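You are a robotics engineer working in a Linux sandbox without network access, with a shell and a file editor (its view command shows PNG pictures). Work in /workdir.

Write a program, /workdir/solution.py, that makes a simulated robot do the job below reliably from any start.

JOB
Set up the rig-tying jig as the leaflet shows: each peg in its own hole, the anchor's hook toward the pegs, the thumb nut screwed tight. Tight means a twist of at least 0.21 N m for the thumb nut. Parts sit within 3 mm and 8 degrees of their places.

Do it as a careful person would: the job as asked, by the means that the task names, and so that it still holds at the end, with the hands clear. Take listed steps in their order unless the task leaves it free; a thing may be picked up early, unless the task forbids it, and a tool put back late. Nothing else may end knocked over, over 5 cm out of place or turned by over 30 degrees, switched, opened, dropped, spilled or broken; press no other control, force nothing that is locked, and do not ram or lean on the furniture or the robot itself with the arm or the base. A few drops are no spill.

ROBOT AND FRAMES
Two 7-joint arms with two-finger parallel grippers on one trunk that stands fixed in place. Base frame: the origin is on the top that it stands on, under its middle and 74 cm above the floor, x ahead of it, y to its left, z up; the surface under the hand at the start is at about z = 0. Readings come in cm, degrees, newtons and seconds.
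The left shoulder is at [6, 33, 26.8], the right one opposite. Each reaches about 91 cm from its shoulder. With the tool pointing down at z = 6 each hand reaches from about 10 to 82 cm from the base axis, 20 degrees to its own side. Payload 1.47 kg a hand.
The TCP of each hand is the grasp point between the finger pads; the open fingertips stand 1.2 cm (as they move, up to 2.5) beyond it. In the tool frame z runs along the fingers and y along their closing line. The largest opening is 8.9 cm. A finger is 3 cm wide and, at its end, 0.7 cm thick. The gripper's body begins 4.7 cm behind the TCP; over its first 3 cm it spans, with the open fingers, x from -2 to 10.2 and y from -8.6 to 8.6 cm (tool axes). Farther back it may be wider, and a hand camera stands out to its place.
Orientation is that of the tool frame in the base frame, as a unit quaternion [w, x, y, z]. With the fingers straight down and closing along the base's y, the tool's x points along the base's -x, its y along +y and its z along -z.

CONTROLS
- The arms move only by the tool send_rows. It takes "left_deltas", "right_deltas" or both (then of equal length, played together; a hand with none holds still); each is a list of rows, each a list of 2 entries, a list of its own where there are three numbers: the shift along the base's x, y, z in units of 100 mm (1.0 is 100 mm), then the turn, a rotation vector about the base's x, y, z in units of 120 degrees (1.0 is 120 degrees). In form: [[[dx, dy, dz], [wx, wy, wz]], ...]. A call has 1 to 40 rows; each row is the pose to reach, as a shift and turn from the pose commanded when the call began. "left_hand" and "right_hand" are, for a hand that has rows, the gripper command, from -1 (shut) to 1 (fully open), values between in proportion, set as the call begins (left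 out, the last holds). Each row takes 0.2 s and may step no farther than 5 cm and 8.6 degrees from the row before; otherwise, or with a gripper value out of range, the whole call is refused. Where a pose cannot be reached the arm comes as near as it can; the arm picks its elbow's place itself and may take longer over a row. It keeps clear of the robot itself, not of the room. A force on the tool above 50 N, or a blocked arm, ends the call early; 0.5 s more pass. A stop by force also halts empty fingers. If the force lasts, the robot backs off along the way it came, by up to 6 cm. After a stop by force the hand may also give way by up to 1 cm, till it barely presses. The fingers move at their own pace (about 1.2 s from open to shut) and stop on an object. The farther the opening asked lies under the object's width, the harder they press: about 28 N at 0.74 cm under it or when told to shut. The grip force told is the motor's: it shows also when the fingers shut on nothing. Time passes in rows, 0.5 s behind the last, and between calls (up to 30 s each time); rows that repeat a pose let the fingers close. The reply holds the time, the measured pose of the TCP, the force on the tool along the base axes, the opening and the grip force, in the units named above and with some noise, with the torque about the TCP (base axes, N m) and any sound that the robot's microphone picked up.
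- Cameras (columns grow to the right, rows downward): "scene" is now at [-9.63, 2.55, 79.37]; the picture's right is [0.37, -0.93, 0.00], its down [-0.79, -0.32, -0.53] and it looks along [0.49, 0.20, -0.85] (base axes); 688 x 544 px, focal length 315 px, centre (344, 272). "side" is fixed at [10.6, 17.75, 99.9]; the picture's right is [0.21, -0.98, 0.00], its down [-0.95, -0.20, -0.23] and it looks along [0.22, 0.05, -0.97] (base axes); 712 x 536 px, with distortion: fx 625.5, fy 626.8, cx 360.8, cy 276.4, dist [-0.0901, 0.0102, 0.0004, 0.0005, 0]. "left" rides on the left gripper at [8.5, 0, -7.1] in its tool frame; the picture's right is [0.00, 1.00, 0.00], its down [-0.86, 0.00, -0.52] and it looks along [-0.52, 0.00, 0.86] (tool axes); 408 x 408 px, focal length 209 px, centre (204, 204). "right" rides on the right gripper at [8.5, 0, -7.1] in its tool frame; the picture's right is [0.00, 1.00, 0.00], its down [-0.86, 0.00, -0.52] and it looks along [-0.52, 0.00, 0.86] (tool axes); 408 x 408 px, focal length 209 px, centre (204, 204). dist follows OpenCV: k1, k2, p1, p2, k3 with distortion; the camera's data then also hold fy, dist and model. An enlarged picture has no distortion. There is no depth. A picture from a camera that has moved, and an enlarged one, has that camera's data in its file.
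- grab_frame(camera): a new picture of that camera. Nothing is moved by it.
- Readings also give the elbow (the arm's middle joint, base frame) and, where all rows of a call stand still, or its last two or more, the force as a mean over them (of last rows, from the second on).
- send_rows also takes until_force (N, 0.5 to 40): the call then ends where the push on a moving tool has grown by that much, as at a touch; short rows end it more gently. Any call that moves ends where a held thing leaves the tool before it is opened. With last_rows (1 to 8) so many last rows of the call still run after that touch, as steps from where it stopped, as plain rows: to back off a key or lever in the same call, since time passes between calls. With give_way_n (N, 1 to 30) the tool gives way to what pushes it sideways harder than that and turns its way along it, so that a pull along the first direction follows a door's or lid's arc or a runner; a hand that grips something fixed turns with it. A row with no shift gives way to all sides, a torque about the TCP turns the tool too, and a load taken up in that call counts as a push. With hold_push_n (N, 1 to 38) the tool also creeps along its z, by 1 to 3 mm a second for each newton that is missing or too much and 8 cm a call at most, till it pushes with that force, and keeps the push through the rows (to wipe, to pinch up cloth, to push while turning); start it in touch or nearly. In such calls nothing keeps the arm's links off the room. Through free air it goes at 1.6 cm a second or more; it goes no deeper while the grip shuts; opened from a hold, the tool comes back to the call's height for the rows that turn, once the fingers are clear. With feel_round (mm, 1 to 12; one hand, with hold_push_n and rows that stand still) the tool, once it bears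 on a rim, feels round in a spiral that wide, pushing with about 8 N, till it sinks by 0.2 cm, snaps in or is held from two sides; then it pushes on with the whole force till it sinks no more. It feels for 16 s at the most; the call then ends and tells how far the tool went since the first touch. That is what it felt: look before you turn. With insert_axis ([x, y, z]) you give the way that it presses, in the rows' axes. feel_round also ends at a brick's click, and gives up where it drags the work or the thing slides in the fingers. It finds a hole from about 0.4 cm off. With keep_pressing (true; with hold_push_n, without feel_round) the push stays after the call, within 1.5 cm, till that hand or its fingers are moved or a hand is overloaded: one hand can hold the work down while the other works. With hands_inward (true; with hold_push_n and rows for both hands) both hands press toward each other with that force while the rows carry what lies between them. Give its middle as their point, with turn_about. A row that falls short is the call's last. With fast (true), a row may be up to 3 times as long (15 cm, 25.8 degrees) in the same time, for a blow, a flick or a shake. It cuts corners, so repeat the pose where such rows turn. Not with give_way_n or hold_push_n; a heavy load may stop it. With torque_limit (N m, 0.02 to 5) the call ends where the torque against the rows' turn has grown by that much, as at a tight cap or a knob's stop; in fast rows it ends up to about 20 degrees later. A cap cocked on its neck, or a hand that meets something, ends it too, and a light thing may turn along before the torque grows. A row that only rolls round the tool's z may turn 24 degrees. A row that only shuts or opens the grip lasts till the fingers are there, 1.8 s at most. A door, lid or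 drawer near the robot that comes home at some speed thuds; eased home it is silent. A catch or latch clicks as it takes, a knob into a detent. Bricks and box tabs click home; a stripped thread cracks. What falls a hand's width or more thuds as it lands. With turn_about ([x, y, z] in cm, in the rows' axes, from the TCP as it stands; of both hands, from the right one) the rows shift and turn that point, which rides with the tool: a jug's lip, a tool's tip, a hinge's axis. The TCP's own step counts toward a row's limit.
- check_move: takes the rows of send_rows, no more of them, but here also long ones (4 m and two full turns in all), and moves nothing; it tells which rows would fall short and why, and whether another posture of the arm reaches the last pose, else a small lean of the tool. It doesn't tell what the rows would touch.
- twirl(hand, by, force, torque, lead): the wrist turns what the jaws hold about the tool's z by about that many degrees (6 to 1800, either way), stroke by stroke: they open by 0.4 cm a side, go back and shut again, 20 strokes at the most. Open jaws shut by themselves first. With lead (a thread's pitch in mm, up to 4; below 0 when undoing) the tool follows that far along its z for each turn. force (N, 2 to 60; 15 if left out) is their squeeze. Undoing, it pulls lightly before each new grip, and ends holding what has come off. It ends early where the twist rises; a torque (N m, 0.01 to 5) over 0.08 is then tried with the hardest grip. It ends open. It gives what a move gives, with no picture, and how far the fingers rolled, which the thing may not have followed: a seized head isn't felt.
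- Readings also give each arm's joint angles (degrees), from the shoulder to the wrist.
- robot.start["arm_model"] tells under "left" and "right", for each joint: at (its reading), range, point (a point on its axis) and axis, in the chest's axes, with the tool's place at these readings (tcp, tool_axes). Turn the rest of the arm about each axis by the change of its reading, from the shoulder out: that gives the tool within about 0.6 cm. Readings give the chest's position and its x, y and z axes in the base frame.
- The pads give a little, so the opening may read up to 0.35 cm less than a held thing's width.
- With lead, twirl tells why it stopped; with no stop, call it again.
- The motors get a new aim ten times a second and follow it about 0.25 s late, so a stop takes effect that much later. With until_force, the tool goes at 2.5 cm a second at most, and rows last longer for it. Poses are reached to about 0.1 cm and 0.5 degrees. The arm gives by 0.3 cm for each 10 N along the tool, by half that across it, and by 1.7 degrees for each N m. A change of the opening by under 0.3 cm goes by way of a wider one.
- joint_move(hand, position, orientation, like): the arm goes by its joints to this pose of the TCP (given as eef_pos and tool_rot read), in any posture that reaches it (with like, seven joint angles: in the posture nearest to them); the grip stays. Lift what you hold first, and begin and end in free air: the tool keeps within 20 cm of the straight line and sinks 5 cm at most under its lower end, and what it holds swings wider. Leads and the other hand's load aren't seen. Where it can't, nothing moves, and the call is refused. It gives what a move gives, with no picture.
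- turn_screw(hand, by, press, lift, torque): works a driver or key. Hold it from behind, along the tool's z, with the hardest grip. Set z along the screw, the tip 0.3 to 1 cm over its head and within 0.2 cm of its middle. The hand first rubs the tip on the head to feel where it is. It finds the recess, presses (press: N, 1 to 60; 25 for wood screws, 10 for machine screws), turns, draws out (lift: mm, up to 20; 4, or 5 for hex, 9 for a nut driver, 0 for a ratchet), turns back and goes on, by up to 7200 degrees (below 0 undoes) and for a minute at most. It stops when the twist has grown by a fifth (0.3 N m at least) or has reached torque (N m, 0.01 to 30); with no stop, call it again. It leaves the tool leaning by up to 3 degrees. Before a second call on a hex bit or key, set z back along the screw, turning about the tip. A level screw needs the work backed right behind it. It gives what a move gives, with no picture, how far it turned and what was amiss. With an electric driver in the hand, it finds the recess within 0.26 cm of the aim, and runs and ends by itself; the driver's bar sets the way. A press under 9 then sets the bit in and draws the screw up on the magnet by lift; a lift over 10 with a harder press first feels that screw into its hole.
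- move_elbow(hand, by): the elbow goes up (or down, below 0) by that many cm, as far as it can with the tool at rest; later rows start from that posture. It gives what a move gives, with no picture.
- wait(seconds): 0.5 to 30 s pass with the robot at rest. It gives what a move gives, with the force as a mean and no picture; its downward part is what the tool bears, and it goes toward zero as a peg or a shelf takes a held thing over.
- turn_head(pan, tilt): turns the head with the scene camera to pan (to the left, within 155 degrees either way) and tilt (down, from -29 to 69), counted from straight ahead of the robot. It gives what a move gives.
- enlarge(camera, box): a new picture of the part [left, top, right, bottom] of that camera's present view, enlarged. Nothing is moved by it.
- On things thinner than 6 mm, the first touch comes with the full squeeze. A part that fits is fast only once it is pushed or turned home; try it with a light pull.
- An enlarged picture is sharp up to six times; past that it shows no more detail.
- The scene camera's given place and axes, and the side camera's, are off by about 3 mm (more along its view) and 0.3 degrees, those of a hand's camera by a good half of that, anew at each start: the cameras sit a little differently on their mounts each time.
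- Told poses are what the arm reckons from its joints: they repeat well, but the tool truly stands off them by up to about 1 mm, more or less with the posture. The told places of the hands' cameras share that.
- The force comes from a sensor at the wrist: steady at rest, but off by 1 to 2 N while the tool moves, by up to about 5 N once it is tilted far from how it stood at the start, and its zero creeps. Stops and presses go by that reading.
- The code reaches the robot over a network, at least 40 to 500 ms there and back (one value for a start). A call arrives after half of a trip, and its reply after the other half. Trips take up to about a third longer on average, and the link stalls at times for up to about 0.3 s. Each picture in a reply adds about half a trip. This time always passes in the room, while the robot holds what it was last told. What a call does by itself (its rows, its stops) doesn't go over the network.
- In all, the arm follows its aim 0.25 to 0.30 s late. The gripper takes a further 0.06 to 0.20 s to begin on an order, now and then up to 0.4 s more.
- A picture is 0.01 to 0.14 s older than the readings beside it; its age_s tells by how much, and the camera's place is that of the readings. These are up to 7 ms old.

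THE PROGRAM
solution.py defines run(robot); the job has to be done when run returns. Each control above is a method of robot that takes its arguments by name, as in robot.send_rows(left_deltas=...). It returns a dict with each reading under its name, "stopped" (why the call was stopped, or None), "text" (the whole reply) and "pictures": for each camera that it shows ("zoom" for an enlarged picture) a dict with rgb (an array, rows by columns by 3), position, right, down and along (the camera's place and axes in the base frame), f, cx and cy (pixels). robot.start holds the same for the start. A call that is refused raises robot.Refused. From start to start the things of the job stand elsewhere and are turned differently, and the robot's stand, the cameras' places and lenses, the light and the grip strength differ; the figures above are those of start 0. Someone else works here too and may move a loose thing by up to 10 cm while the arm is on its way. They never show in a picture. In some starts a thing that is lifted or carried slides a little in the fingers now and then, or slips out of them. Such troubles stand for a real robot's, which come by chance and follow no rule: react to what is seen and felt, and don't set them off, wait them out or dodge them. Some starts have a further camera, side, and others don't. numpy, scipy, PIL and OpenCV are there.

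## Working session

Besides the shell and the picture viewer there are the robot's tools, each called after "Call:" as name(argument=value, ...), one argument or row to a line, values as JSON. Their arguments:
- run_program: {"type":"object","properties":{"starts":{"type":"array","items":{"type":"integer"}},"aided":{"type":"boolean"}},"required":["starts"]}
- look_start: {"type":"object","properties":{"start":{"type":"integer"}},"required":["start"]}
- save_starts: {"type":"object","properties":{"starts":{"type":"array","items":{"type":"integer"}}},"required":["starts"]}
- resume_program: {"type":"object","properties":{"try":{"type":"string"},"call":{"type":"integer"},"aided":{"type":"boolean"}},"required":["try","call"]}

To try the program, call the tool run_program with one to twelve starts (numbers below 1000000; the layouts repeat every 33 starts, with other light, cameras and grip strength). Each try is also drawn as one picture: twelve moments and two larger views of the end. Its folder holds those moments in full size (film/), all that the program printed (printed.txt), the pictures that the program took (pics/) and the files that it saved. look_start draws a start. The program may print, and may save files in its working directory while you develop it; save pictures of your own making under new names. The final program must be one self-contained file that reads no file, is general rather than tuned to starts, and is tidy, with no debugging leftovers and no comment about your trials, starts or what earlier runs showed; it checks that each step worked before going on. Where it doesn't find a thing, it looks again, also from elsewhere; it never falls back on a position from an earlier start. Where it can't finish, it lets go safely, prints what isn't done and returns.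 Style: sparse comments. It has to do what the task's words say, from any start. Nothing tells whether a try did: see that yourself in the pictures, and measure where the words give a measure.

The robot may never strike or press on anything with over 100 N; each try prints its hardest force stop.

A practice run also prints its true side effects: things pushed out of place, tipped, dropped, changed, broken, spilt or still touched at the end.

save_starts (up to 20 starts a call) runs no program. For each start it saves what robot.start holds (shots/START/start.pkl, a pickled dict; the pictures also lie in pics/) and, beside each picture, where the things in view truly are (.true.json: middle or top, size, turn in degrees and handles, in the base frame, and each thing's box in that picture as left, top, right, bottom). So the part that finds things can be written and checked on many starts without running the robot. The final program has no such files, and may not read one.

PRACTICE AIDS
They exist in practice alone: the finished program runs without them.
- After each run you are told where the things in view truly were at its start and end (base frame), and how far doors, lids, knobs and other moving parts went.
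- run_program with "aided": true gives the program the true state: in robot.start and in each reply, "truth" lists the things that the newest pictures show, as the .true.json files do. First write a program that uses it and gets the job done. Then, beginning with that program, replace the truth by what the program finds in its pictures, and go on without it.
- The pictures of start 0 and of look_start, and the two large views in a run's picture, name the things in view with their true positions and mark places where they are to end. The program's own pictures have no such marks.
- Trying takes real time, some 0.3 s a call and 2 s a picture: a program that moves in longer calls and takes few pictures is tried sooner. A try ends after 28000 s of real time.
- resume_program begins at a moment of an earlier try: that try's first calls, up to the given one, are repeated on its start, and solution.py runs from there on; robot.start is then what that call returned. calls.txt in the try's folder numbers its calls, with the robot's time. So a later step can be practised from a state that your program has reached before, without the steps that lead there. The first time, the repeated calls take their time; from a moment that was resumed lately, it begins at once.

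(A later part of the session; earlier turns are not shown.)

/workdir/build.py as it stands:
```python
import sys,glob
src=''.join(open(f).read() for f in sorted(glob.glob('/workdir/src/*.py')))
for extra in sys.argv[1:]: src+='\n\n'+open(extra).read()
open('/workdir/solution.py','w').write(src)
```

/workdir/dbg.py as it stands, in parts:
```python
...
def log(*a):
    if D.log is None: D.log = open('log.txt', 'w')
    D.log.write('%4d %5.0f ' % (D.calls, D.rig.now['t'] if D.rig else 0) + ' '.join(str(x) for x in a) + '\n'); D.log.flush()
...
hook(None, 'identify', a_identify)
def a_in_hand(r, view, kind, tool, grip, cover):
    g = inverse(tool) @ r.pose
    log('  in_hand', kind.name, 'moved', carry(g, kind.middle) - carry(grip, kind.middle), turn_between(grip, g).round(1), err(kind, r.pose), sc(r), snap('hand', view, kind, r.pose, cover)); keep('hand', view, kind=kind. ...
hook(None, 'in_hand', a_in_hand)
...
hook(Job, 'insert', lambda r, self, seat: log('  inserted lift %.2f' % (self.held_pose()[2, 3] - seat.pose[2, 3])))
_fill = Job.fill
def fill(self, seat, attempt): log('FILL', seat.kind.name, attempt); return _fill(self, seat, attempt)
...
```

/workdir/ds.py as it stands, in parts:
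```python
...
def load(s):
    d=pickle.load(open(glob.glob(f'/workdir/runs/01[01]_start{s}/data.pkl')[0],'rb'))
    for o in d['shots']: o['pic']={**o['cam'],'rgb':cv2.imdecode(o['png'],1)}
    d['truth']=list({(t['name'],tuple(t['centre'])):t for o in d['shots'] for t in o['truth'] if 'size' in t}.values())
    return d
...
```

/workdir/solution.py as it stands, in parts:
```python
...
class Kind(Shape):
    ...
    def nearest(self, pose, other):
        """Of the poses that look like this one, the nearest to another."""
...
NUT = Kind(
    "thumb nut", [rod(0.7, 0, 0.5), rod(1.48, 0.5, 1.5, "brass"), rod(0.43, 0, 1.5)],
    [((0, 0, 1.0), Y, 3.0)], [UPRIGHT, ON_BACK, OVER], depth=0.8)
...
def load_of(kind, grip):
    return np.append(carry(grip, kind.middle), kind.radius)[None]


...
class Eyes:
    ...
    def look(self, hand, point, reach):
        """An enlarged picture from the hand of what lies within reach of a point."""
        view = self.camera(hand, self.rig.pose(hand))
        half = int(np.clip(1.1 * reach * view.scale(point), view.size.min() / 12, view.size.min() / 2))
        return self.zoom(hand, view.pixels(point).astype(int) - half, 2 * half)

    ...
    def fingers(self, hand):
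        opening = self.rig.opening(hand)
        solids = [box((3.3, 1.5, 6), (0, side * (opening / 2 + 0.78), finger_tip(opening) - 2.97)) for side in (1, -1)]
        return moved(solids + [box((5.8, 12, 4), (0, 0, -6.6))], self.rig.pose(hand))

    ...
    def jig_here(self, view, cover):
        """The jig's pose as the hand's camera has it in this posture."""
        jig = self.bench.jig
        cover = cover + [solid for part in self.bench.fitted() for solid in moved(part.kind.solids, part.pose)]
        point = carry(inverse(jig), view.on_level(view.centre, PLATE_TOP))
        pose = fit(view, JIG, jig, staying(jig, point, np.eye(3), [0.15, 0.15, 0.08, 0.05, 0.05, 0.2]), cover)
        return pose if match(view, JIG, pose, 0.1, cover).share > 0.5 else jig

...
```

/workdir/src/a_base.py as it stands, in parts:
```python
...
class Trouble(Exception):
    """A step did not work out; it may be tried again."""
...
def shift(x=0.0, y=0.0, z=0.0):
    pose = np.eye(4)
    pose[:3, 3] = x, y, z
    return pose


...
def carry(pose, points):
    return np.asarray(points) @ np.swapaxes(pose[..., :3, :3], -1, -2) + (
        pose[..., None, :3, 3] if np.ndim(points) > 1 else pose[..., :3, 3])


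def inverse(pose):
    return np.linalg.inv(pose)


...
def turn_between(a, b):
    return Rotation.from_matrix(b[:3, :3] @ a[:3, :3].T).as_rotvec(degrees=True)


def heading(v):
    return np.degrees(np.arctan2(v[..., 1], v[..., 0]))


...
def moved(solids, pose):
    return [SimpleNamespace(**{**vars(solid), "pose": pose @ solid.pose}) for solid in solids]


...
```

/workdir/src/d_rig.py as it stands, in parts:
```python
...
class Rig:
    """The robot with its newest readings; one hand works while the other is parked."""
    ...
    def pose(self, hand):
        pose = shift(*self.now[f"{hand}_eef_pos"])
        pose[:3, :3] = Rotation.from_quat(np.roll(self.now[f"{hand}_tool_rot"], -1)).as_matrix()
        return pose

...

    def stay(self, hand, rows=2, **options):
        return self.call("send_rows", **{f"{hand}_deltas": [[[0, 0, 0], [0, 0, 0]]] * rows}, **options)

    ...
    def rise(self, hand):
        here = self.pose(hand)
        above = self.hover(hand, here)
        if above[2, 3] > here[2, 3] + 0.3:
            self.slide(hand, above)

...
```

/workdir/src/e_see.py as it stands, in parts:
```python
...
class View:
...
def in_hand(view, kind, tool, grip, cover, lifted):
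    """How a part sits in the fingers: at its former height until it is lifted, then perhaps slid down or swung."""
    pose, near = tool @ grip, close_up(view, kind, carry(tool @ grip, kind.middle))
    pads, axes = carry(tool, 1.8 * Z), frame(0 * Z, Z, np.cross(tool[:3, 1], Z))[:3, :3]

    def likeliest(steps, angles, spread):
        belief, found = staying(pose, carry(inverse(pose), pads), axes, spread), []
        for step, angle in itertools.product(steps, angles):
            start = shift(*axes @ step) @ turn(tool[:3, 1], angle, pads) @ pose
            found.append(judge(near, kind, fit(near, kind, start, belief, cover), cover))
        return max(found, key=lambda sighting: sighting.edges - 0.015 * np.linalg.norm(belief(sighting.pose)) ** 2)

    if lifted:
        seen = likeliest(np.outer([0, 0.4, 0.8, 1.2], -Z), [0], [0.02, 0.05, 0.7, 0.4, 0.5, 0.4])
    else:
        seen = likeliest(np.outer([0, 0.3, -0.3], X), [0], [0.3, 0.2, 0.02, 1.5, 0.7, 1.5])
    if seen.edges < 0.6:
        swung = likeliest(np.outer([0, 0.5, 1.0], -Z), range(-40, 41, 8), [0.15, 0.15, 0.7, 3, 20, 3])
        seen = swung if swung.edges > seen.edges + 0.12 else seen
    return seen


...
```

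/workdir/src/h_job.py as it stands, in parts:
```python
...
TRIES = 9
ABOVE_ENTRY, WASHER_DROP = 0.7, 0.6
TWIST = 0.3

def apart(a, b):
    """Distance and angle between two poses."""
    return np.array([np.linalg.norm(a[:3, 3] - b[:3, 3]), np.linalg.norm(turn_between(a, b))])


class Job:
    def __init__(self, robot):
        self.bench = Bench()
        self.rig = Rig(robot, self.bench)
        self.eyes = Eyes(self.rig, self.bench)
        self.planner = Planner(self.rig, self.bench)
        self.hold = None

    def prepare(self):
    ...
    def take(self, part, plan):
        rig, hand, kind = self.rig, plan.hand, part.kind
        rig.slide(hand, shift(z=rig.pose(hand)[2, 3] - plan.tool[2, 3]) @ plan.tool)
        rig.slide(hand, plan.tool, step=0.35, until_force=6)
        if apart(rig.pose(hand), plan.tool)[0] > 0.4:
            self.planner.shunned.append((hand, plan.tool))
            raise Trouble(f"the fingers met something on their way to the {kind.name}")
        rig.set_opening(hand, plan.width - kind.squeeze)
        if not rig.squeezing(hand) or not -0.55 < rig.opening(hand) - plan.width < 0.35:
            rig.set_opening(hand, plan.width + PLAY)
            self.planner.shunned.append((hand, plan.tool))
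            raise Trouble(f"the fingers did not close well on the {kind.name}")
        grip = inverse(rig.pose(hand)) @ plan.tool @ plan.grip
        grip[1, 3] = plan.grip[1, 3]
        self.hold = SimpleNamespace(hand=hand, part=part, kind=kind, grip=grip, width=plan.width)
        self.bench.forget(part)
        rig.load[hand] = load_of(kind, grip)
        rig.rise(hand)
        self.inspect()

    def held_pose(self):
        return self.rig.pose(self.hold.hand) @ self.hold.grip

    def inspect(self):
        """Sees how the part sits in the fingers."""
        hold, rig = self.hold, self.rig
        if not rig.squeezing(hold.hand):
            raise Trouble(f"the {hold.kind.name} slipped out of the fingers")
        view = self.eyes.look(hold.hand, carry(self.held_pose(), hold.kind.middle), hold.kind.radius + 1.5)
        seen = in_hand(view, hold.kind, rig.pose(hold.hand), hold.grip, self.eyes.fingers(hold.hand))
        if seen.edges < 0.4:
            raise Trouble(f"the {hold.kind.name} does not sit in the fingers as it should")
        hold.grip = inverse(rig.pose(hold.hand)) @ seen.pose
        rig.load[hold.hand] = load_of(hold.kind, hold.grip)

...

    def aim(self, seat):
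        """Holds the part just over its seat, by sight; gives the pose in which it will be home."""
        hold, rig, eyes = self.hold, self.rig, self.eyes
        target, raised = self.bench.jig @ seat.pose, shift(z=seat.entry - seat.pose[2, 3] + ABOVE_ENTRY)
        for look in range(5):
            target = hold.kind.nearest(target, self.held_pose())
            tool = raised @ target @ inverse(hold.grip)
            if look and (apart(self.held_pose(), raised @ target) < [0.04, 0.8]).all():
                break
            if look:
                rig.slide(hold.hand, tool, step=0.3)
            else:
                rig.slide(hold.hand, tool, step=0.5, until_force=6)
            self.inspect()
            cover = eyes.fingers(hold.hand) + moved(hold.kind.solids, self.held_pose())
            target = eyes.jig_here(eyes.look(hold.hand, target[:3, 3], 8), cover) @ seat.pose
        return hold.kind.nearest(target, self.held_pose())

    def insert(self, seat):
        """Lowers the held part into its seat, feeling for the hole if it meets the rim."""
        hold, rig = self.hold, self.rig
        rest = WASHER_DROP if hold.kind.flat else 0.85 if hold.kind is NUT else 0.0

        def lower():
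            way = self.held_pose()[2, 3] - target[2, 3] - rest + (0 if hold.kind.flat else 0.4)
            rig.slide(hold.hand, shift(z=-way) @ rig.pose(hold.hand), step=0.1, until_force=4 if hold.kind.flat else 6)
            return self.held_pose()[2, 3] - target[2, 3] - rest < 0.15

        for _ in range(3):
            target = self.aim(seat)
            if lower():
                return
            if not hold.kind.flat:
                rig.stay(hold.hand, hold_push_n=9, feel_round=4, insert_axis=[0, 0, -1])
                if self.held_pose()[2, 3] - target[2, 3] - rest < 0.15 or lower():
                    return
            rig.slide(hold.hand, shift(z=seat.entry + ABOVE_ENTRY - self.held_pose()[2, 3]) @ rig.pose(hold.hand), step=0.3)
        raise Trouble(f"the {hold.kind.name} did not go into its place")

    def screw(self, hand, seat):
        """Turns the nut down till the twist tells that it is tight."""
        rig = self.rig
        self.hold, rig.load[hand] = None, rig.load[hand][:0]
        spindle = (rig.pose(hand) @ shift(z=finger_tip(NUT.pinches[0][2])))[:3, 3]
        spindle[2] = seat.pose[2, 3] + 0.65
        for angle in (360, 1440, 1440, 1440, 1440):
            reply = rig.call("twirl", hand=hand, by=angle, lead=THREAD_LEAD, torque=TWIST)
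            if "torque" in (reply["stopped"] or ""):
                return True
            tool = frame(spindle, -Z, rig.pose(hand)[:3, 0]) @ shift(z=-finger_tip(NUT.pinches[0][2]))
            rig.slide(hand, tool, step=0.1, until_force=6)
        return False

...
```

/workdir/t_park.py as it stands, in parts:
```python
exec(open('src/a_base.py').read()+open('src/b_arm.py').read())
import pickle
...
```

```bash
cd /workdir && python - <<'E'
import re
p='src/e_see.py'; s=open(p).read()
s=s.replace('''    if seen.edges < 0.6:
        swung = likeliest(np.outer([0, 0.5, 1.0], -Z), range(-40, 41, 8), [0.15, 0.15, 0.7, 3, 20, 3])
        seen = swung if swung.edges > seen.edges + 0.12 else seen
''','''    if seen.edges < 0.5:
        swung = likeliest(np.outer([0, 0.5, 1.0], -Z), range(-40, 41, 8), [0.15, 0.15, 0.7, 3, 20, 3])
        seen = swung if swung.score > 1.3 * max(seen.score, 3) else seen
''')
open(p,'w').write(s)
p='src/a_base.py'; s=open(p).read()
s=s.replace('''def heading(v):''','''def apart(a, b):
    """Distance and angle between two poses."""
    return np.array([np.linalg.norm(a[:3, 3] - b[:3, 3]), np.linalg.norm(turn_between(a, b))])


def heading(v):''')
open(p,'w').write(s)
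p='src/d_rig.py'; s=open(p).read()
s=s.replace('''    def stay(self, hand''','''    def settle(self, hand, pose):
        for _ in range(4):
            if (apart(self.pose(hand), pose) > [0.05, 0.5]).any():
                self.slide(hand, pose, step=0.2)

    def stay(self, hand''')
open(p,'w').write(s)
p='src/h_job.py'; s=open(p).read()
a=s.index('def apart'); b=s.index('class Job')
s=s[:a]+s[b:]
s=s.replace('''        rig.load[hand] = load_of(kind, grip)
        rig.rise(hand)
        self.inspect()
''','''        self.inspect(lifted=False)
        rig.rise(hand)
        self.inspect()
''')
s=s.replace('def inspect(self):','def inspect(self, lifted=True):')
s=s.replace('hold.grip, self.eyes.fingers(hold.hand))','hold.grip, self.eyes.fingers(hold.hand), lifted)')
s=s.replace('''        hold.grip = inverse(rig.pose(hold.hand)) @ seen.pose
''','''        if not lifted or (apart(seen.pose, self.held_pose()) > [0.15, 1.5]).any():
            hold.grip = inverse(rig.pose(hold.hand)) @ seen.pose
''')
a=s.index('    def aim('); b=s.index('    def screw(')
s=s[:a]+'''    def aim(self, seat):
        """Holds the part just over its seat, by sight; gives the height of its foot when it is home."""
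        hold, rig, eyes = self.hold, self.rig, self.eyes
        jig, raised = self.bench.jig, seat.pose @ shift(z=seat.entry - seat.pose[2, 3] + ABOVE_ENTRY)

        def tool():
            return hold.kind.nearest(jig @ raised, self.held_pose()) @ inverse(hold.grip)

        for _ in range(3):
            rig.slide(hold.hand, tool(), step=0.5, until_force=6)
            self.inspect()
            cover = eyes.fingers(hold.hand) + moved(hold.kind.solids, self.held_pose())
            jig = eyes.jig_here(eyes.look(hold.hand, carry(jig, raised[:3, 3]), 8), cover)
            if (apart(rig.pose(hold.hand), tool()) < [0.5, 3]).all():
                break
        rig.settle(hold.hand, tool())
        return (jig @ seat.pose)[2, 3]

    def insert(self, seat):
        """Lowers the held part into its seat, feeling for the hole if it meets the rim."""
        hold, rig = self.hold, self.rig
        rest = WASHER_DROP if hold.kind.flat else NUT_REST if hold.kind is NUT else 0.0

        def to_go():
            return self.held_pose()[2, 3] - home - rest

        def lower(beyond, force):
            rig.slide(hold.hand, shift(z=-to_go() - beyond) @ rig.pose(hold.hand), step=0.1, until_force=force)

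        for _ in range(3):
            home = self.aim(seat)
            lower(*((0, 4) if hold.kind.flat else (0.5, 6)))
            if to_go() > 0.15 and not hold.kind.flat:
                rig.stay(hold.hand, hold_push_n=9, feel_round=4, insert_axis=[0, 0, -1])
                if to_go() > 0.15:
                    lower(0.5, 10)
            if to_go() < (0.2 if hold.kind is NUT else 0.4):
                return
            rig.slide(hold.hand, shift(z=seat.entry + ABOVE_ENTRY - self.held_pose()[2, 3]) @ rig.pose(hold.hand), step=0.3)
        raise Trouble(f"the {hold.kind.name} did not go into its place")

'''+s[b:]
s=s.replace('ABOVE_ENTRY, WASHER_DROP = 0.7, 0.6','ABOVE_ENTRY, WASHER_DROP, NUT_REST = 0.7, 0.6, 0.8')
open(p,'w').write(s)
s=open('dbg.py').read()
s=s.replace('def a_in_hand(r, view, kind, tool, grip, cover):','def a_in_hand(r, view, kind, tool, grip, cover, lifted):').replace("grip=grip, cover=cover)","grip=grip, cover=cover, lifted=lifted)").replace("log('  in_hand', kind.name,","log('  in_hand' if lifted else '  closed', kind.name,")
s=s.replace("_fill = Job.fill","""_slide = Rig.slide
def slide(self, hand, pose, step=2.0, **o):
    before = self.pose(hand); r = _slide(self, hand, pose, step, **o)
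    open('slides.txt', 'a').write('%s step %.2f %s way %s miss %s %s\\n' % (hand, step, o, pose[:3, 3] - before[:3, 3], self.pose(hand)[:3, 3] - pose[:3, 3], turn_between(pose, self.pose(hand)))); return r
Rig.slide = slide
_fill = Job.fill""")
open('dbg.py','w').write(s)
E
python build.py dbg.py && python -c "exec(open('/workdir/solution.py').read())"; sed -n 1,40p runs/011_start6/texts.txt | cut -c1-260 | head -24; grep -n "twist" runs/011_start6/texts.txt | cut -c1-300
```

```text
t: 192.8
left_eef_pos: [6.14, 86.91, 19.5]
left_tool_rot: [0.028, 0.703, 0.71, 0.038]
left_ft_force: [-0.4, -0.2, 0.1]
left_mean force: [-0.42, -0.22, -0.03]
left_wrist_torque: [0.04, -0.06, 0.0]
left_grip_width: 8.87
left_finger_force: 0.0
left_joint angles: [63.4, -15.8, -152.6, 105.0, -2.2, 60.1, 1.4]
left_elbow: [2.59, 45.21, 53.7]
right_eef_pos: [30.15, -7.63, 6.9]
right_tool_rot: [0.228, -0.662, 0.678, 0.225]
right_ft_force: [0.3, 0.0, 9.2]
right_mean force: [0.41, 0.2, 7.85]
right_wrist_torque: [0.13, 0.1, 0.12]
right_grip_width: 1.6
right_finger_force: 25.5
right_joint angles: [61.5, -9.3, -22.9, 161.5, 86.2, 24.6, 49.2]
right_elbow: [7.79, -33.91, 56.49]
right joints allow a turn about the tool's z of: [120.0, -220.0]
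the right tool went since the first touch: [-0.04, 0.01, -0.02]
chest position: [-0.0, 0.01, 26.82]
chest axes: [[1.0, 0.0, 0.0001], [0.0, 1.0, 0.0], [-0.0001, 0.0, 1.0]]
head pan, tilt: [0.0, 60.0]
256:stopped: the twist at the wrist rose to the torque asked for
```

Call:
run_program(
  starts=[11,0,2,5,9,13,17,19],
  aided=true,
)

```text
start 11: the program ran to its end; ended at 807 s after 406 calls; force stops 0; side effects: none; picture: runs/012_start11/film.png
truly, at the start (base frame, cm): red peg middle [49.3, 21.2, 3.5], turned -150.0 degrees; blue peg middle [46.7, 26.8, 3.5], turned 110.0 degrees; yellow peg middle [17.2, 25.9, 2.3], turned -134.0 degrees; blue peg middle [43.2, 33.0, 3.5], turned 130.0 degrees; red peg middle [15.9, 1.8, 2.3], turned -8.0 degrees; hook anchor middle [16.3, -3.7, 2.2], turned 72.0 degrees; line guide middle [48.7, 4.6, 3.8], turned 6.0 degrees; felt pad middle [24.7, -20.5, 2.3], turned -90.0 degrees; leader spool middle [31.5, -28.5, 2.3], turned 55.0 degrees; brake disc middle [42.2, -4.0, 2.2], turned -90.0 degrees; thumb nut middle [30.5, -18.9, 2.0], turned -48.0 degrees; green peg middle [29.7, 32.0, 3.6], turned -90.0 degrees; jig kit board middle [35.2, 3.0, 1.3], turned -90.0 degrees; jig leaflet middle [62.7, 3.0, 13.3], turned -90.0 degrees; jig base middle [30.2, 3.0, 4.2], turned -90.0 degrees; yellow reel cloth middle [62.4, 33.5, 1.4], its own corners [[54.8, 42.9, 0.1], [53.9, 26.5, 0.1], [68.3, 25.3, 0.1], [69.6, 43.9, 0.1]], 37% lying open
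truly, at the end (base frame, cm): red peg middle [33.0, 15.0, 4.2], turned -47.0 degrees; blue peg middle [27.4, 11.4, 4.2], turned 61.0 degrees; yellow peg middle [32.9, 4.2, 4.2], turned -167.0 degrees; blue peg middle [27.4, 0.7, 4.2], turned 114.0 degrees; red peg middle [33.0, -3.0, 4.2], turned 52.0 degrees; hook anchor middle [30.2, 18.2, 4.1], turned -90.0 degrees; line guide middle [30.1, -6.5, 4.5], turned 90.0 degrees; felt pad middle [30.1, -11.6, 3.3], turned -33.0 degrees; leader spool middle [30.1, -11.6, 4.6], turned 67.0 degrees; brake disc middle [30.2, -11.5, 5.8], turned -102.0 degrees; thumb nut middle [30.1, -11.6, 6.7], turned -50.0 degrees; red boot sock middle [17.7, 54.4, 0.5], its own corners (two of the hem, then the upper outer ends) [[35.7, 50.1, 0.8], [18.3, 62.8, 0.3], [-1.6, 52.8, 0.3], [2.0, 46.5, 1.2]], the middle of its top edge [20.5, 53.3, 0.6], 100% lying open; red boot sock middle [17.7, 48.1, 0.3], its own corners (two of the hem, then the upper outer ends) [[35.8, 43.8, 0.6], [18.3, 56.5, 0.1], [-1.8, 46.6, 0.2], [2.0, 40.0, 0.6]], the middle of its top edge [20.5, 47.0, 0.2], 100% lying open
Trying again: the felt pad did not go into its place.
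Trying again: the felt pad did not go into its place.
The jig is set up.

start 0: the program ran to its end; ended at 901 s after 382 calls; force stops 0; side effects: none; picture: runs/012_start0/film.png
truly, at the start (base frame, cm): red peg middle [39.2, 32.4, 3.5], turned -93.0 degrees; blue peg middle [33.1, 59.3, 0.7], turned 13.0 degrees; yellow peg middle [45.5, 24.4, 3.5], turned -34.0 degrees; blue peg middle [47.0, 30.1, 3.5], turned 82.0 degrees; hook anchor middle [20.3, 26.1, 3.4], turned 83.0 degrees; line guide middle [50.7, 23.6, 3.8], turned -15.0 degrees; felt pad middle [24.7, -0.5, 2.3], turned -90.0 degrees; leader spool middle [35.4, -2.2, 2.3], turned 28.0 degrees; brake disc middle [42.2, 16.0, 2.2], turned -90.0 degrees; thumb nut middle [49.5, 19.0, 2.0], turned 40.0 degrees; green peg middle [29.7, 52.0, 3.6], turned -90.0 degrees; jig kit board middle [35.2, 23.0, 1.3], turned -90.0 degrees; jig base middle [30.2, 23.0, 4.2], turned -90.0 degrees; red boot sock middle [17.7, 68.1, 0.3], its own corners (two of the hem, then the upper outer ends) [[35.8, 63.8, 0.6], [18.3, 76.5, 0.1], [-1.8, 66.6, 0.2], [2.0, 60.0, 0.6]], the middle of its top edge [20.5, 67.0, 0.2], 100% lying open; yellow reel cloth middle [62.3, 53.5, 1.4], its own corners [[54.8, 62.9, 0.1], [53.9, 46.5, 0.1], [68.3, 45.3, 0.1], [69.6, 63.9, 0.1]], 37% lying open; green bait towel middle [51.9, 73.0, 1.6], its own corners [[40.9, 64.5, 1.2], [62.0, 65.3, 0.3], [59.9, 83.2, 0.6], [43.4, 79.9, 3.9]], 37% lying open
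truly, at the end (base frame, cm): red peg middle [33.0, 35.1, 4.2], turned 9.0 degrees; blue peg middle [27.4, 31.5, 4.2], turned 150.0 degrees; yellow peg middle [33.0, 24.3, 4.2], turned -52.0 degrees; blue peg middle [27.4, 20.7, 4.2], turned 66.0 degrees; red peg middle [32.9, 17.1, 4.2], turned 118.0 degrees; hook anchor middle [30.1, 38.2, 4.1], turned -90.0 degrees; line guide middle [30.1, 13.4, 4.5], turned -90.0 degrees; felt pad middle [30.1, 8.5, 3.3], turned 17.0 degrees; leader spool middle [30.1, 8.4, 4.6], turned 27.0 degrees; brake disc middle [30.2, 8.4, 5.8], turned -106.0 degrees; thumb nut middle [30.2, 8.5, 6.7], turned -12.0 degrees; red boot sock middle [17.7, 74.4, 0.5], its own corners (two of the hem, then the upper outer ends) [[35.7, 70.1, 0.8], [18.3, 82.8, 0.3], [-1.7, 72.8, 0.3], [2.0, 66.5, 1.2]], the middle of its top edge [20.5, 73.3, 0.6], 100% lying open; red boot sock middle [17.7, 68.1, 0.3], its own corners (two of the hem, then the upper outer ends) [[35.8, 63.8, 0.6], [18.3, 76.5, 0.1], [-1.8, 66.6, 0.2], [2.0, 60.0, 0.6]], the middle of its top edge [20.5, 67.0, 0.2], 100% lying open; green peg middle [29.7, 52.0, 3.6], turned -90.0 degrees
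Trying again: joint_move was refused (it found no way there; nothing moved).
Trying again: joint_move was refused (it found no way there; nothing moved).
The jig is set up.

start 2: the program ran to its end; ended at 682 s after 366 calls; force stops 0; side effects: none; picture: runs/012_start2/film.png
truly, at the start (base frame, cm): red peg middle [17.5, 49.3, 0.7], turned 179.0 degrees; blue peg middle [47.9, 46.0, 3.5], turned -55.0 degrees; yellow peg middle [16.9, 38.6, 0.7], turned -104.0 degrees; blue peg middle [36.2, 57.7, 2.3], turned -107.0 degrees; red peg middle [15.7, 16.9, 2.3], turned 19.0 degrees; hook anchor middle [43.3, 34.2, 3.4], turned -136.0 degrees; line guide middle [16.8, 54.7, 0.8], turned -159.0 degrees; felt pad middle [24.7, -0.5, 2.3], turned -90.0 degrees; leader spool middle [18.1, 24.4, 2.0], turned 83.0 degrees; brake disc middle [42.2, 16.0, 2.2], turned -90.0 degrees; thumb nut middle [48.0, 3.3, 2.0], turned 158.0 degrees; red boot sock middle [17.7, 74.4, 0.5], its own corners (two of the hem, then the upper outer ends) [[35.8, 70.0, 0.8], [18.4, 82.8, 0.3], [-1.6, 72.8, 0.3], [2.0, 66.5, 1.2]], the middle of its top edge [20.5, 73.3, 0.6], 100% lying open; red boot sock middle [17.7, 68.1, 0.3], its own corners (two of the hem, then the upper outer ends) [[35.8, 63.7, 0.6], [18.3, 76.5, 0.1], [-1.7, 66.6, 0.2], [2.0, 60.0, 0.6]], the middle of its top edge [20.5, 66.9, 0.2], 100% lying open; jig base middle [30.2, 23.0, 4.2], turned -90.0 degrees; jig kit board middle [35.2, 23.0, 1.3], turned -90.0 degrees; jig leaflet middle [62.7, 21.7, 13.3], turned -91.0 degrees
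truly, at the end (base frame, cm): red peg middle [17.8, 49.3, 0.7], turned 178.0 degrees; blue peg middle [33.7, -3.9, 3.5], turned -136.0 degrees; yellow peg middle [16.9, 38.6, 0.7], turned -104.0 degrees; blue peg middle [40.4, 0.0, 1.9], turned 120.0 degrees; red peg middle [33.0, 35.0, 4.2], turned -72.0 degrees; hook anchor middle [30.2, 38.1, 4.1], turned -90.0 degrees; line guide middle [30.2, 13.4, 4.5], turned -90.0 degrees; felt pad middle [24.7, -0.5, 2.3], turned -90.0 degrees; leader spool middle [18.1, 24.4, 2.0], turned 83.0 degrees; brake disc middle [42.2, 16.0, 2.2], turned -90.0 degrees; thumb nut middle [48.0, 3.3, 2.0], turned 158.0 degrees; red boot sock middle [17.7, 74.4, 0.5], its own corners (two of the hem, then the upper outer ends) [[35.8, 70.0, 0.8], [18.4, 82.8, 0.3], [-1.6, 72.8, 0.3], [2.0, 66.5, 1.2]], the middle of its top edge [20.5, 73.3, 0.6], 100% lying open; red boot sock middle [17.7, 68.1, 0.3], its own corners (two of the hem, then the upper outer ends) [[35.8, 63.7, 0.6], [18.3, 76.5, 0.1], [-1.7, 66.6, 0.2], [2.0, 60.0, 0.6]], the middle of its top edge [20.5, 66.9, 0.2], 100% lying open; green peg middle [29.7, 52.0, 3.6], turned -90.0 degrees
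Trying again: the fingers met something on their way to the guide.
Trying again: the fingers met something on their way to the guide.
Trying again: joint_move was refused (it found no way there; nothing moved).
Trying again: the red peg can't be taken where it lies.
Trying again: joint_move was refused (it found no way there; nothing moved).
Trying again: joint_move was refused (it found no way there; nothing moved).
Trying again: joint_move was refused (it found no way there; nothing moved).
Trying again: joint_move was refused (it found no way there; nothing moved).
Trying again: a part slipped out of the fingers.
Trying again: joint_move was refused (it found no way there; nothing moved).
Trying again: joint_move was refused (it found no way there; nothing moved).
Trying again: joint_move was refused (it found no way there; nothing moved).
Trying again: joint_move was refused (it found no way there; nothing moved).
Stopped because the blue peg could not be fitted. Not done: blue peg, yellow peg, blue peg, red peg, felt pad, spool, brake disc, thumb nut.

start 5: the program ran to its end; ended at 923 s after 419 calls; force stops 0; side effects: none; picture: runs/012_start5/film.png
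truly, at the start (base frame, cm): red peg middle [16.9, 9.5, 2.3], turned 124.0 degrees; blue peg middle [39.7, 26.3, 3.5], turned 99.0 degrees; yellow peg middle [18.6, 31.6, 2.3], turned 121.0 degrees; blue peg middle [45.4, 10.6, 3.5], turned 82.0 degrees; red peg middle [39.4, 3.5, 3.5], turned -122.0 degrees; hook anchor middle [27.4, 40.5, 1.7], turned -122.0 degrees; line guide middle [49.2, 16.7, 3.8], turned 125.0 degrees; felt pad middle [24.7, -20.5, 2.3], turned -90.0 degrees; leader spool middle [16.6, -11.0, 1.7], turned -118.0 degrees; brake disc middle [42.2, -4.0, 2.2], turned -90.0 degrees; thumb nut middle [47.3, -13.8, 2.0], turned -31.0 degrees; green peg middle [29.7, 32.0, 3.6], turned -90.0 degrees; jig leaflet middle [62.6, 2.2, 13.3], turned -90.0 degrees; jig base middle [30.2, 3.0, 4.2], turned -90.0 degrees; jig kit board middle [35.2, 3.0, 1.3], turned -90.0 degrees; yellow reel cloth middle [62.4, 33.4, 1.4], its own corners [[54.8, 42.9, 0.1], [53.9, 26.5, 0.1], [68.3, 25.3, 0.1], [69.6, 43.9, 0.1]], 37% lying open
truly, at the end (base frame, cm): red peg middle [33.0, -3.0, 4.2], turned 153.0 degrees; blue peg middle [27.4, 0.6, 4.2], turned 114.0 degrees; yellow peg middle [33.0, 4.2, 4.2], turned 45.0 degrees; blue peg middle [27.4, 11.4, 4.2], turned 112.0 degrees; red peg middle [33.0, 15.0, 4.2], turned -153.0 degrees; hook anchor middle [30.2, 18.1, 4.1], turned -90.0 degrees; line guide middle [30.2, -6.6, 4.5], turned 90.0 degrees; felt pad middle [30.1, -11.6, 3.3], turned -46.0 degrees; leader spool middle [30.2, -11.6, 4.6], turned -74.0 degrees; brake disc middle [30.2, -11.5, 5.8], turned -131.0 degrees; thumb nut middle [30.2, -11.6, 6.7], turned -71.0 degrees; red boot sock middle [18.0, 54.3, 0.4], its own corners (two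 of the hem, then the upper outer ends) [[36.0, 50.0, 0.5], [18.6, 62.7, 0.3], [-1.4, 52.8, 0.4], [2.3, 46.5, 1.2]], the middle of its top edge [20.8, 53.2, 0.6], 100% lying open; red boot sock middle [17.9, 47.9, 0.2], its own corners (two of the hem, then the upper outer ends) [[36.0, 43.4, 0.4], [18.6, 56.4, 0.1], [-1.5, 46.6, 0.2], [2.2, 40.0, 0.5]], the middle of its top edge [20.7, 46.8, 0.2], 100% lying open
Trying again: a part slipped out of the fingers.
Trying again: the anchor can't be put there as it is held.
Trying again: the anchor is not where it was.
Trying again: joint_move was refused (it found no way there; nothing moved).
The jig is set up.

start 9: the program ran to its end; ended at 305 s after 159 calls; force stops 0; side effects: none; picture: runs/012_start9/film.png
truly, at the start (base frame, cm): red peg middle [21.4, 24.0, 3.5], turned 93.0 degrees; blue peg middle [49.3, 26.6, 3.5], turned -42.0 degrees; yellow peg middle [41.6, 23.3, 3.5], turned -79.0 degrees; blue peg middle [44.3, 36.2, 3.5], turned 123.0 degrees; red peg middle [20.7, 10.7, 3.5], turned -58.0 degrees; hook anchor middle [18.3, 39.2, 2.2], turned -65.0 degrees; line guide middle [41.7, -15.6, 3.8], turned 65.0 degrees; felt pad middle [24.7, -20.5, 2.3], turned -90.0 degrees; leader spool middle [16.4, -24.8, 1.1], turned 66.0 degrees; brake disc middle [42.2, -4.0, 2.2], turned -90.0 degrees; thumb nut middle [15.0, -1.9, 0.8], turned 25.0 degrees; green peg middle [29.7, 32.0, 3.6], turned -90.0 degrees; jig kit board middle [35.2, 3.0, 1.3], turned -90.0 degrees; jig base middle [30.2, 3.0, 4.2], turned -90.0 degrees; jig leaflet middle [62.7, 3.0, 13.3], turned -90.0 degrees; yellow reel cloth middle [62.4, 33.5, 1.4], its own corners [[54.8, 42.9, 0.1], [53.9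, 26.5, 0.1], [68.3, 25.3, 0.1], [69.6, 43.9, 0.1]], 37% lying open
truly, at the end (base frame, cm): red peg middle [21.4, 24.0, 3.5], turned 93.0 degrees; blue peg middle [49.3, 26.6, 3.5], turned -42.0 degrees; yellow peg middle [41.6, 23.3, 3.5], turned -79.0 degrees; blue peg middle [44.3, 36.2, 3.5], turned 123.0 degrees; red peg middle [20.7, 10.7, 3.5], turned -58.0 degrees; hook anchor middle [18.3, 39.2, 2.2], turned -65.0 degrees; line guide middle [41.7, -15.6, 3.8], turned 65.0 degrees; felt pad middle [24.7, -20.5, 2.3], turned -90.0 degrees; leader spool middle [16.4, -24.8, 1.1], turned 66.0 degrees; brake disc middle [42.2, -4.0, 2.2], turned -90.0 degrees; thumb nut middle [15.0, -1.9, 0.8], turned 25.0 degrees; red boot sock middle [17.7, 54.4, 0.5], its own corners (two of the hem, then the upper outer ends) [[35.7, 50.1, 0.8], [18.3, 62.8, 0.3], [-1.6, 52.8, 0.3], [2.0, 46.5, 1.2]], the middle of its top edge [20.5, 53.3, 0.6], 100% lying open; red boot sock middle [17.7, 48.1, 0.3], its own corners (two of the hem, then the upper outer ends) [[35.8, 43.8, 0.6], [18.3, 56.5, 0.1], [-1.8, 46.6, 0.2], [2.0, 40.0, 0.6]], the middle of its top edge [20.5, 47.0, 0.2], 100% lying open
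Trying again: the anchor can't be taken where it lies.
Trying again: the anchor can't be taken where it lies.
Trying again: the anchor can't be taken where it lies.
Trying again: the anchor can't be taken where it lies.
Trying again: the anchor can't be taken where it lies.
Trying again: the anchor can't be taken where it lies.
Trying again: the anchor can't be taken where it lies.
Trying again: the anchor can't be taken where it lies.
Trying again: the anchor can't be taken where it lies.
Stopped because the anchor could not be fitted. Not done: anchor, guide, red peg, blue peg, yellow peg, blue peg, red peg, felt pad, spool, brake disc, thumb nut.

start 13: the program ran to its end; ended at 418 s after 264 calls; force stops 0; side effects: none; picture: runs/012_start13/film.png
truly, at the start (base frame, cm): red peg middle [47.6, 9.4, 3.5], turned -18.0 degrees; blue peg middle [43.5, 25.1, 3.5], turned 136.0 degrees; yellow peg middle [47.0, 20.6, 3.5], turned -153.0 degrees; blue peg middle [16.7, 29.6, 0.7], turned -52.0 degrees; red peg middle [38.9, 31.4, 3.5], turned -13.0 degrees; hook anchor middle [20.0, 23.5, 3.4], turned 23.0 degrees; line guide middle [20.2, 8.9, 3.8], turned -87.0 degrees; felt pad middle [24.7, -20.5, 2.3], turned -90.0 degrees; leader spool middle [38.6, -24.5, 2.3], turned 17.0 degrees; brake disc middle [42.2, -4.0, 2.2], turned -90.0 degrees; thumb nut middle [17.6, -11.1, 1.4], turned 97.0 degrees; jig leaflet middle [62.5, 2.4, 13.3], turned -90.0 degrees; green peg middle [29.7, 32.0, 3.6], turned -90.0 degrees; jig base middle [30.2, 3.0, 4.2], turned -90.0 degrees; jig kit board middle [35.2, 3.0, 1.3], turned -90.0 degrees
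truly, at the end (base frame, cm): red peg middle [33.0, 15.1, 4.2], turned -33.0 degrees; blue peg middle [27.4, 11.5, 4.2], turned 149.0 degrees; yellow peg middle [33.0, 4.2, 4.2], turned -169.0 degrees; blue peg middle [16.7, 29.6, 0.7], turned -52.0 degrees; red peg middle [38.9, 31.4, 3.5], turned -13.0 degrees; hook anchor middle [30.2, 18.1, 4.1], turned -90.0 degrees; line guide middle [30.2, -6.6, 4.5], turned -90.0 degrees; felt pad middle [24.7, -20.5, 2.3], turned -90.0 degrees; leader spool middle [38.6, -24.5, 2.3], turned 17.0 degrees; brake disc middle [42.2, -4.0, 2.2], turned -90.0 degrees; thumb nut middle [17.6, -11.1, 1.4], turned 97.0 degrees; red boot sock middle [17.7, 54.4, 0.5], its own corners (two of the hem, then the upper outer ends) [[35.7, 50.1, 0.8], [18.3, 62.8, 0.3], [-1.6, 52.8, 0.3], [2.0, 46.5, 1.2]], the middle of its top edge [20.5, 53.3, 0.6], 100% lying open; red boot sock middle [17.7, 48.1, 0.3], its own corners (two of the hem, then the upper outer ends) [[35.8, 43.8, 0.6], [18.3, 56.5, 0.1], [-1.8, 46.6, 0.2], [2.0, 40.0, 0.6]], the middle of its top edge [20.5, 47.0, 0.2], 100% lying open
Trying again: the blue peg can't be taken where it lies.
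Trying again: the blue peg can't be taken where it lies.
Trying again: the blue peg can't be taken where it lies.
Trying again: the blue peg can't be taken where it lies.
Trying again: the blue peg can't be taken where it lies.
Trying again: the blue peg can't be taken where it lies.
Trying again: the blue peg can't be taken where it lies.
Trying again: the blue peg can't be taken where it lies.
Trying again: the blue peg can't be taken where it lies.
Trying again: the blue peg can't be taken where it lies.
Stopped because the blue peg could not be fitted. Not done: blue peg, red peg, felt pad, spool, brake disc, thumb nut.

start 17: the program ran to its end; ended at 511 s after 284 calls; force stops 0; side effects: none; picture: runs/012_start17/film.png
truly, at the start (base frame, cm): red peg middle [17.4, 31.8, 2.3], turned 162.0 degrees; blue peg middle [24.1, 23.0, 1.9], turned -66.0 degrees; yellow peg middle [45.8, 7.9, 3.5], turned -100.0 degrees; blue peg middle [16.0, 4.0, 2.3], turned 166.0 degrees; red peg middle [19.5, 38.0, 2.3], turned 101.0 degrees; hook anchor middle [16.8, 12.0, 2.2], turned -2.0 degrees; line guide middle [39.9, 26.1, 3.8], turned 165.0 degrees; felt pad middle [24.7, -20.5, 2.3], turned -90.0 degrees; leader spool middle [36.9, -28.2, 2.3], turned 39.0 degrees; brake disc middle [42.2, -4.0, 2.2], turned -90.0 degrees; thumb nut middle [17.8, -8.4, 1.0], turned 163.0 degrees; green bait towel middle [51.9, 53.0, 1.6], its own corners [[40.9, 44.4, 1.2], [62.0, 45.2, 0.3], [59.9, 63.2, 0.6], [43.4, 59.9, 3.9]], 37% lying open; jig leaflet middle [62.7, 3.0, 13.3], turned -90.0 degrees; yellow reel cloth middle [62.4, 33.4, 1.4], its own corners [[54.8, 42.9, 0.1], [53.9, 26.5, 0.1], [68.3, 25.3, 0.1], [69.6, 43.9, 0.1]], 37%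 lying open; green peg middle [29.7, 32.0, 3.6], turned -90.0 degrees; jig base middle [30.2, 3.0, 4.2], turned -90.0 degrees
truly, at the end (base frame, cm): red peg middle [33.0, 15.0, 4.2], turned -158.0 degrees; blue peg middle [24.1, 23.0, 1.9], turned -66.0 degrees; yellow peg middle [33.0, 4.2, 4.2], turned -103.0 degrees; blue peg middle [27.4, 11.4, 4.2], turned 146.0 degrees; red peg middle [19.5, 38.0, 2.3], turned 101.0 degrees; hook anchor middle [30.2, 18.1, 4.1], turned -90.0 degrees; line guide middle [30.2, -6.6, 4.5], turned -90.0 degrees; felt pad middle [24.7, -20.5, 2.3], turned -90.0 degrees; leader spool middle [36.9, -28.2, 2.3], turned 39.0 degrees; brake disc middle [42.2, -4.0, 2.2], turned -90.0 degrees; thumb nut middle [17.8, -8.4, 1.0], turned 163.0 degrees; red boot sock middle [17.7, 54.4, 0.5], its own corners (two of the hem, then the upper outer ends) [[35.8, 50.0, 0.8], [18.4, 62.8, 0.3], [-1.6, 52.8, 0.3], [2.0, 46.5, 1.2]], the middle of its top edge [20.5, 53.3, 0.6], 100% lying open; red boot sock middle [17.7, 48.1, 0.3], its own corners (two of the hem, then the upper outer ends) [[35.8, 43.7, 0.6], [18.3, 56.5, 0.1], [-1.7, 46.6, 0.2], [2.0, 40.0, 0.6]], the middle of its top edge [20.5, 46.9, 0.2], 100% lying open
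Trying again: the blue peg can't be taken where it lies.
Trying again: the blue peg can't be taken where it lies.
Trying again: the blue peg can't be taken where it lies.
Trying again: the blue peg can't be taken where it lies.
Trying again: the blue peg can't be taken where it lies.
Trying again: the blue peg can't be taken where it lies.
Trying again: the blue peg can't be taken where it lies.
Trying again: the blue peg can't be taken where it lies.
Trying again: the blue peg can't be taken where it lies.
Trying again: the blue peg can't be taken where it lies.
Stopped because the blue peg could not be fitted. Not done: blue peg, red peg, felt pad, spool, brake disc, thumb nut.

start 19: the program ran to its end; ended at 810 s after 383 calls; force stops 0; side effects: none; picture: runs/012_start19/film.png
truly, at the start (base frame, cm): red peg middle [16.3, 14.9, 2.3], turned 6.0 degrees; blue peg middle [40.9, 40.0, 2.3], turned 80.0 degrees; yellow peg middle [50.6, 19.6, 3.5], turned 104.0 degrees; blue peg middle [41.2, 31.0, 3.5], turned 77.0 degrees; red peg middle [48.5, -2.0, 3.5], turned -138.0 degrees; hook anchor middle [32.8, 38.6, 1.5], turned 13.0 degrees; line guide middle [17.5, 25.9, 2.6], turned -34.0 degrees; felt pad middle [24.7, -20.5, 2.3], turned -90.0 degrees; leader spool middle [15.6, -8.3, 1.1], turned 63.0 degrees; brake disc middle [42.2, -4.0, 2.2], turned -90.0 degrees; thumb nut middle [33.4, -27.3, 2.0], turned -167.0 degrees; jig leaflet middle [63.4, 2.0, 13.3], turned -89.0 degrees; green peg middle [29.7, 32.0, 3.6], turned -90.0 degrees; jig base middle [30.2, 3.0, 4.2], turned -90.0 degrees; jig kit board middle [35.2, 3.0, 1.3], turned -90.0 degrees; yellow reel cloth middle [62.4, 33.5, 1.4], its own corners [[54.8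, 42.9, 0.1], [53.9, 26.5, 0.1], [68.3, 25.3, 0.1], [69.6, 43.9, 0.1]], 37% lying open
truly, at the end (base frame, cm): red peg middle [32.9, 15.0, 4.2], turned -115.0 degrees; blue peg middle [27.4, 0.5, 4.2], turned 48.0 degrees; yellow peg middle [33.0, 4.2, 4.2], turned 85.0 degrees; blue peg middle [27.4, 11.3, 4.2], turned 45.0 degrees; red peg middle [32.9, -3.1, 4.2], turned -124.0 degrees; hook anchor middle [30.2, 18.1, 4.1], turned -90.0 degrees; line guide middle [30.2, -6.6, 4.5], turned 90.0 degrees; felt pad middle [30.1, -11.6, 3.3], turned -30.0 degrees; leader spool middle [30.1, -11.6, 4.6], turned 106.0 degrees; brake disc middle [30.2, -11.6, 5.8], turned -92.0 degrees; thumb nut middle [30.2, -11.6, 6.7], turned -150.0 degrees; red boot sock middle [17.7, 54.4, 0.5], its own corners (two of the hem, then the upper outer ends) [[35.7, 50.1, 0.8], [18.3, 62.8, 0.3], [-1.6, 52.8, 0.3], [2.0, 46.5, 1.2]], the middle of its top edge [20.5, 53.3, 0.6], 100% lying open; red boot sock middle [17.7, 48.1, 0.3], its own corners (two of the hem, then the upper outer ends) [[35.8, 43.8, 0.6], [18.3, 56.5, 0.1], [-1.8, 46.6, 0.2], [2.0, 40.0, 0.6]], the middle of its top edge [20.5, 47.0, 0.2], 100% lying open
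Trying again: the anchor can't be put there as it is held.
Trying again: the brake disc can't be taken where it lies.
The jig is set up.
```

```bash
cd /workdir; grep -n -B4 "TROUBLE in joint_move" runs/012_start0/log.txt | cut -c1-170; grep -n -B1 "refused\|Refused" runs/012_start0/calls.txt | cut -c1-420 | head -12;  sed -n 1,3p runs/012_start0/calls.txt | cut -c1-300
```

```text
62- 130   260   refresh blue peg at [46.98 30.22  3.43] tilt 0 yaw -0 ERR [-0.02  0.12 -0.07] (tilt 0 yaw 82.0) sc 10.7 e 0.86 p 0.89 #23
63- 135   270   closed blue peg moved [0.01 0.02 0.  ] [ 0.4 -0.1 -0. ] at [47.01 30.27  3.43] tilt 0 yaw -44 ERR [ 0.01  0.07 -0.07] (tilt 0 yaw 82.0) sc 7.5 e 0.69 p 0.
64- 137   272   in_hand blue peg moved [-0.   -0.01  0.02] [ 0.  -0.1 -0. ] at [47.03 30.25 11.6 ] tilt 0 yaw -44 ERR [0.03 0.05 0.  ] (tilt 0 yaw 82.0) sc 7.9 e 0.72 p 0
65- 137   272   taken, opening 1.37 force 25.4
66: 139   276 TROUBLE in joint_move joint_move was refused (it found no way there; nothing moved)
--
111- 225   447   refresh red peg at [15.59 50.05  2.23] tilt 0 yaw 0 ERR [-0.01  0.05 -0.07] (tilt 0 yaw -99.0) sc 9.5 e 0.77 p 0.90 #45
112- 230   457   closed red peg moved [0.04 0.09 0.  ] [ 0.3 -0.1 -0. ] at [15.55 50.1   2.23] tilt 0 yaw 1 ERR [-0.05  0.1  -0.07] (tilt 0 yaw -99.0) sc 8.4 e 0.69 p 0.8
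113- 232   460   in_hand red peg moved [-0.   -0.03  0.04] [ 0.1 -0.1  0. ] at [15.6  50.07 11.48] tilt 0 yaw 1 ERR [ 0.    0.07 -0.02] (tilt 0 yaw -99.0) sc 9.2 e 0.74 p
114- 232   460   taken, opening 1.37 force 26.3
115: 233   460 TROUBLE in joint_move joint_move was refused (it found no way there; nothing moved)
116- 233   460 PRINT Trying again: joint_move was refused (it found no way there; nothing moved).
117: 235   463 TROUBLE in joint_move joint_move was refused (it found no way there; nothing moved)
1 2.5 s joint_move
2 5.9 s joint_move
3 10.3 s joint_move
```

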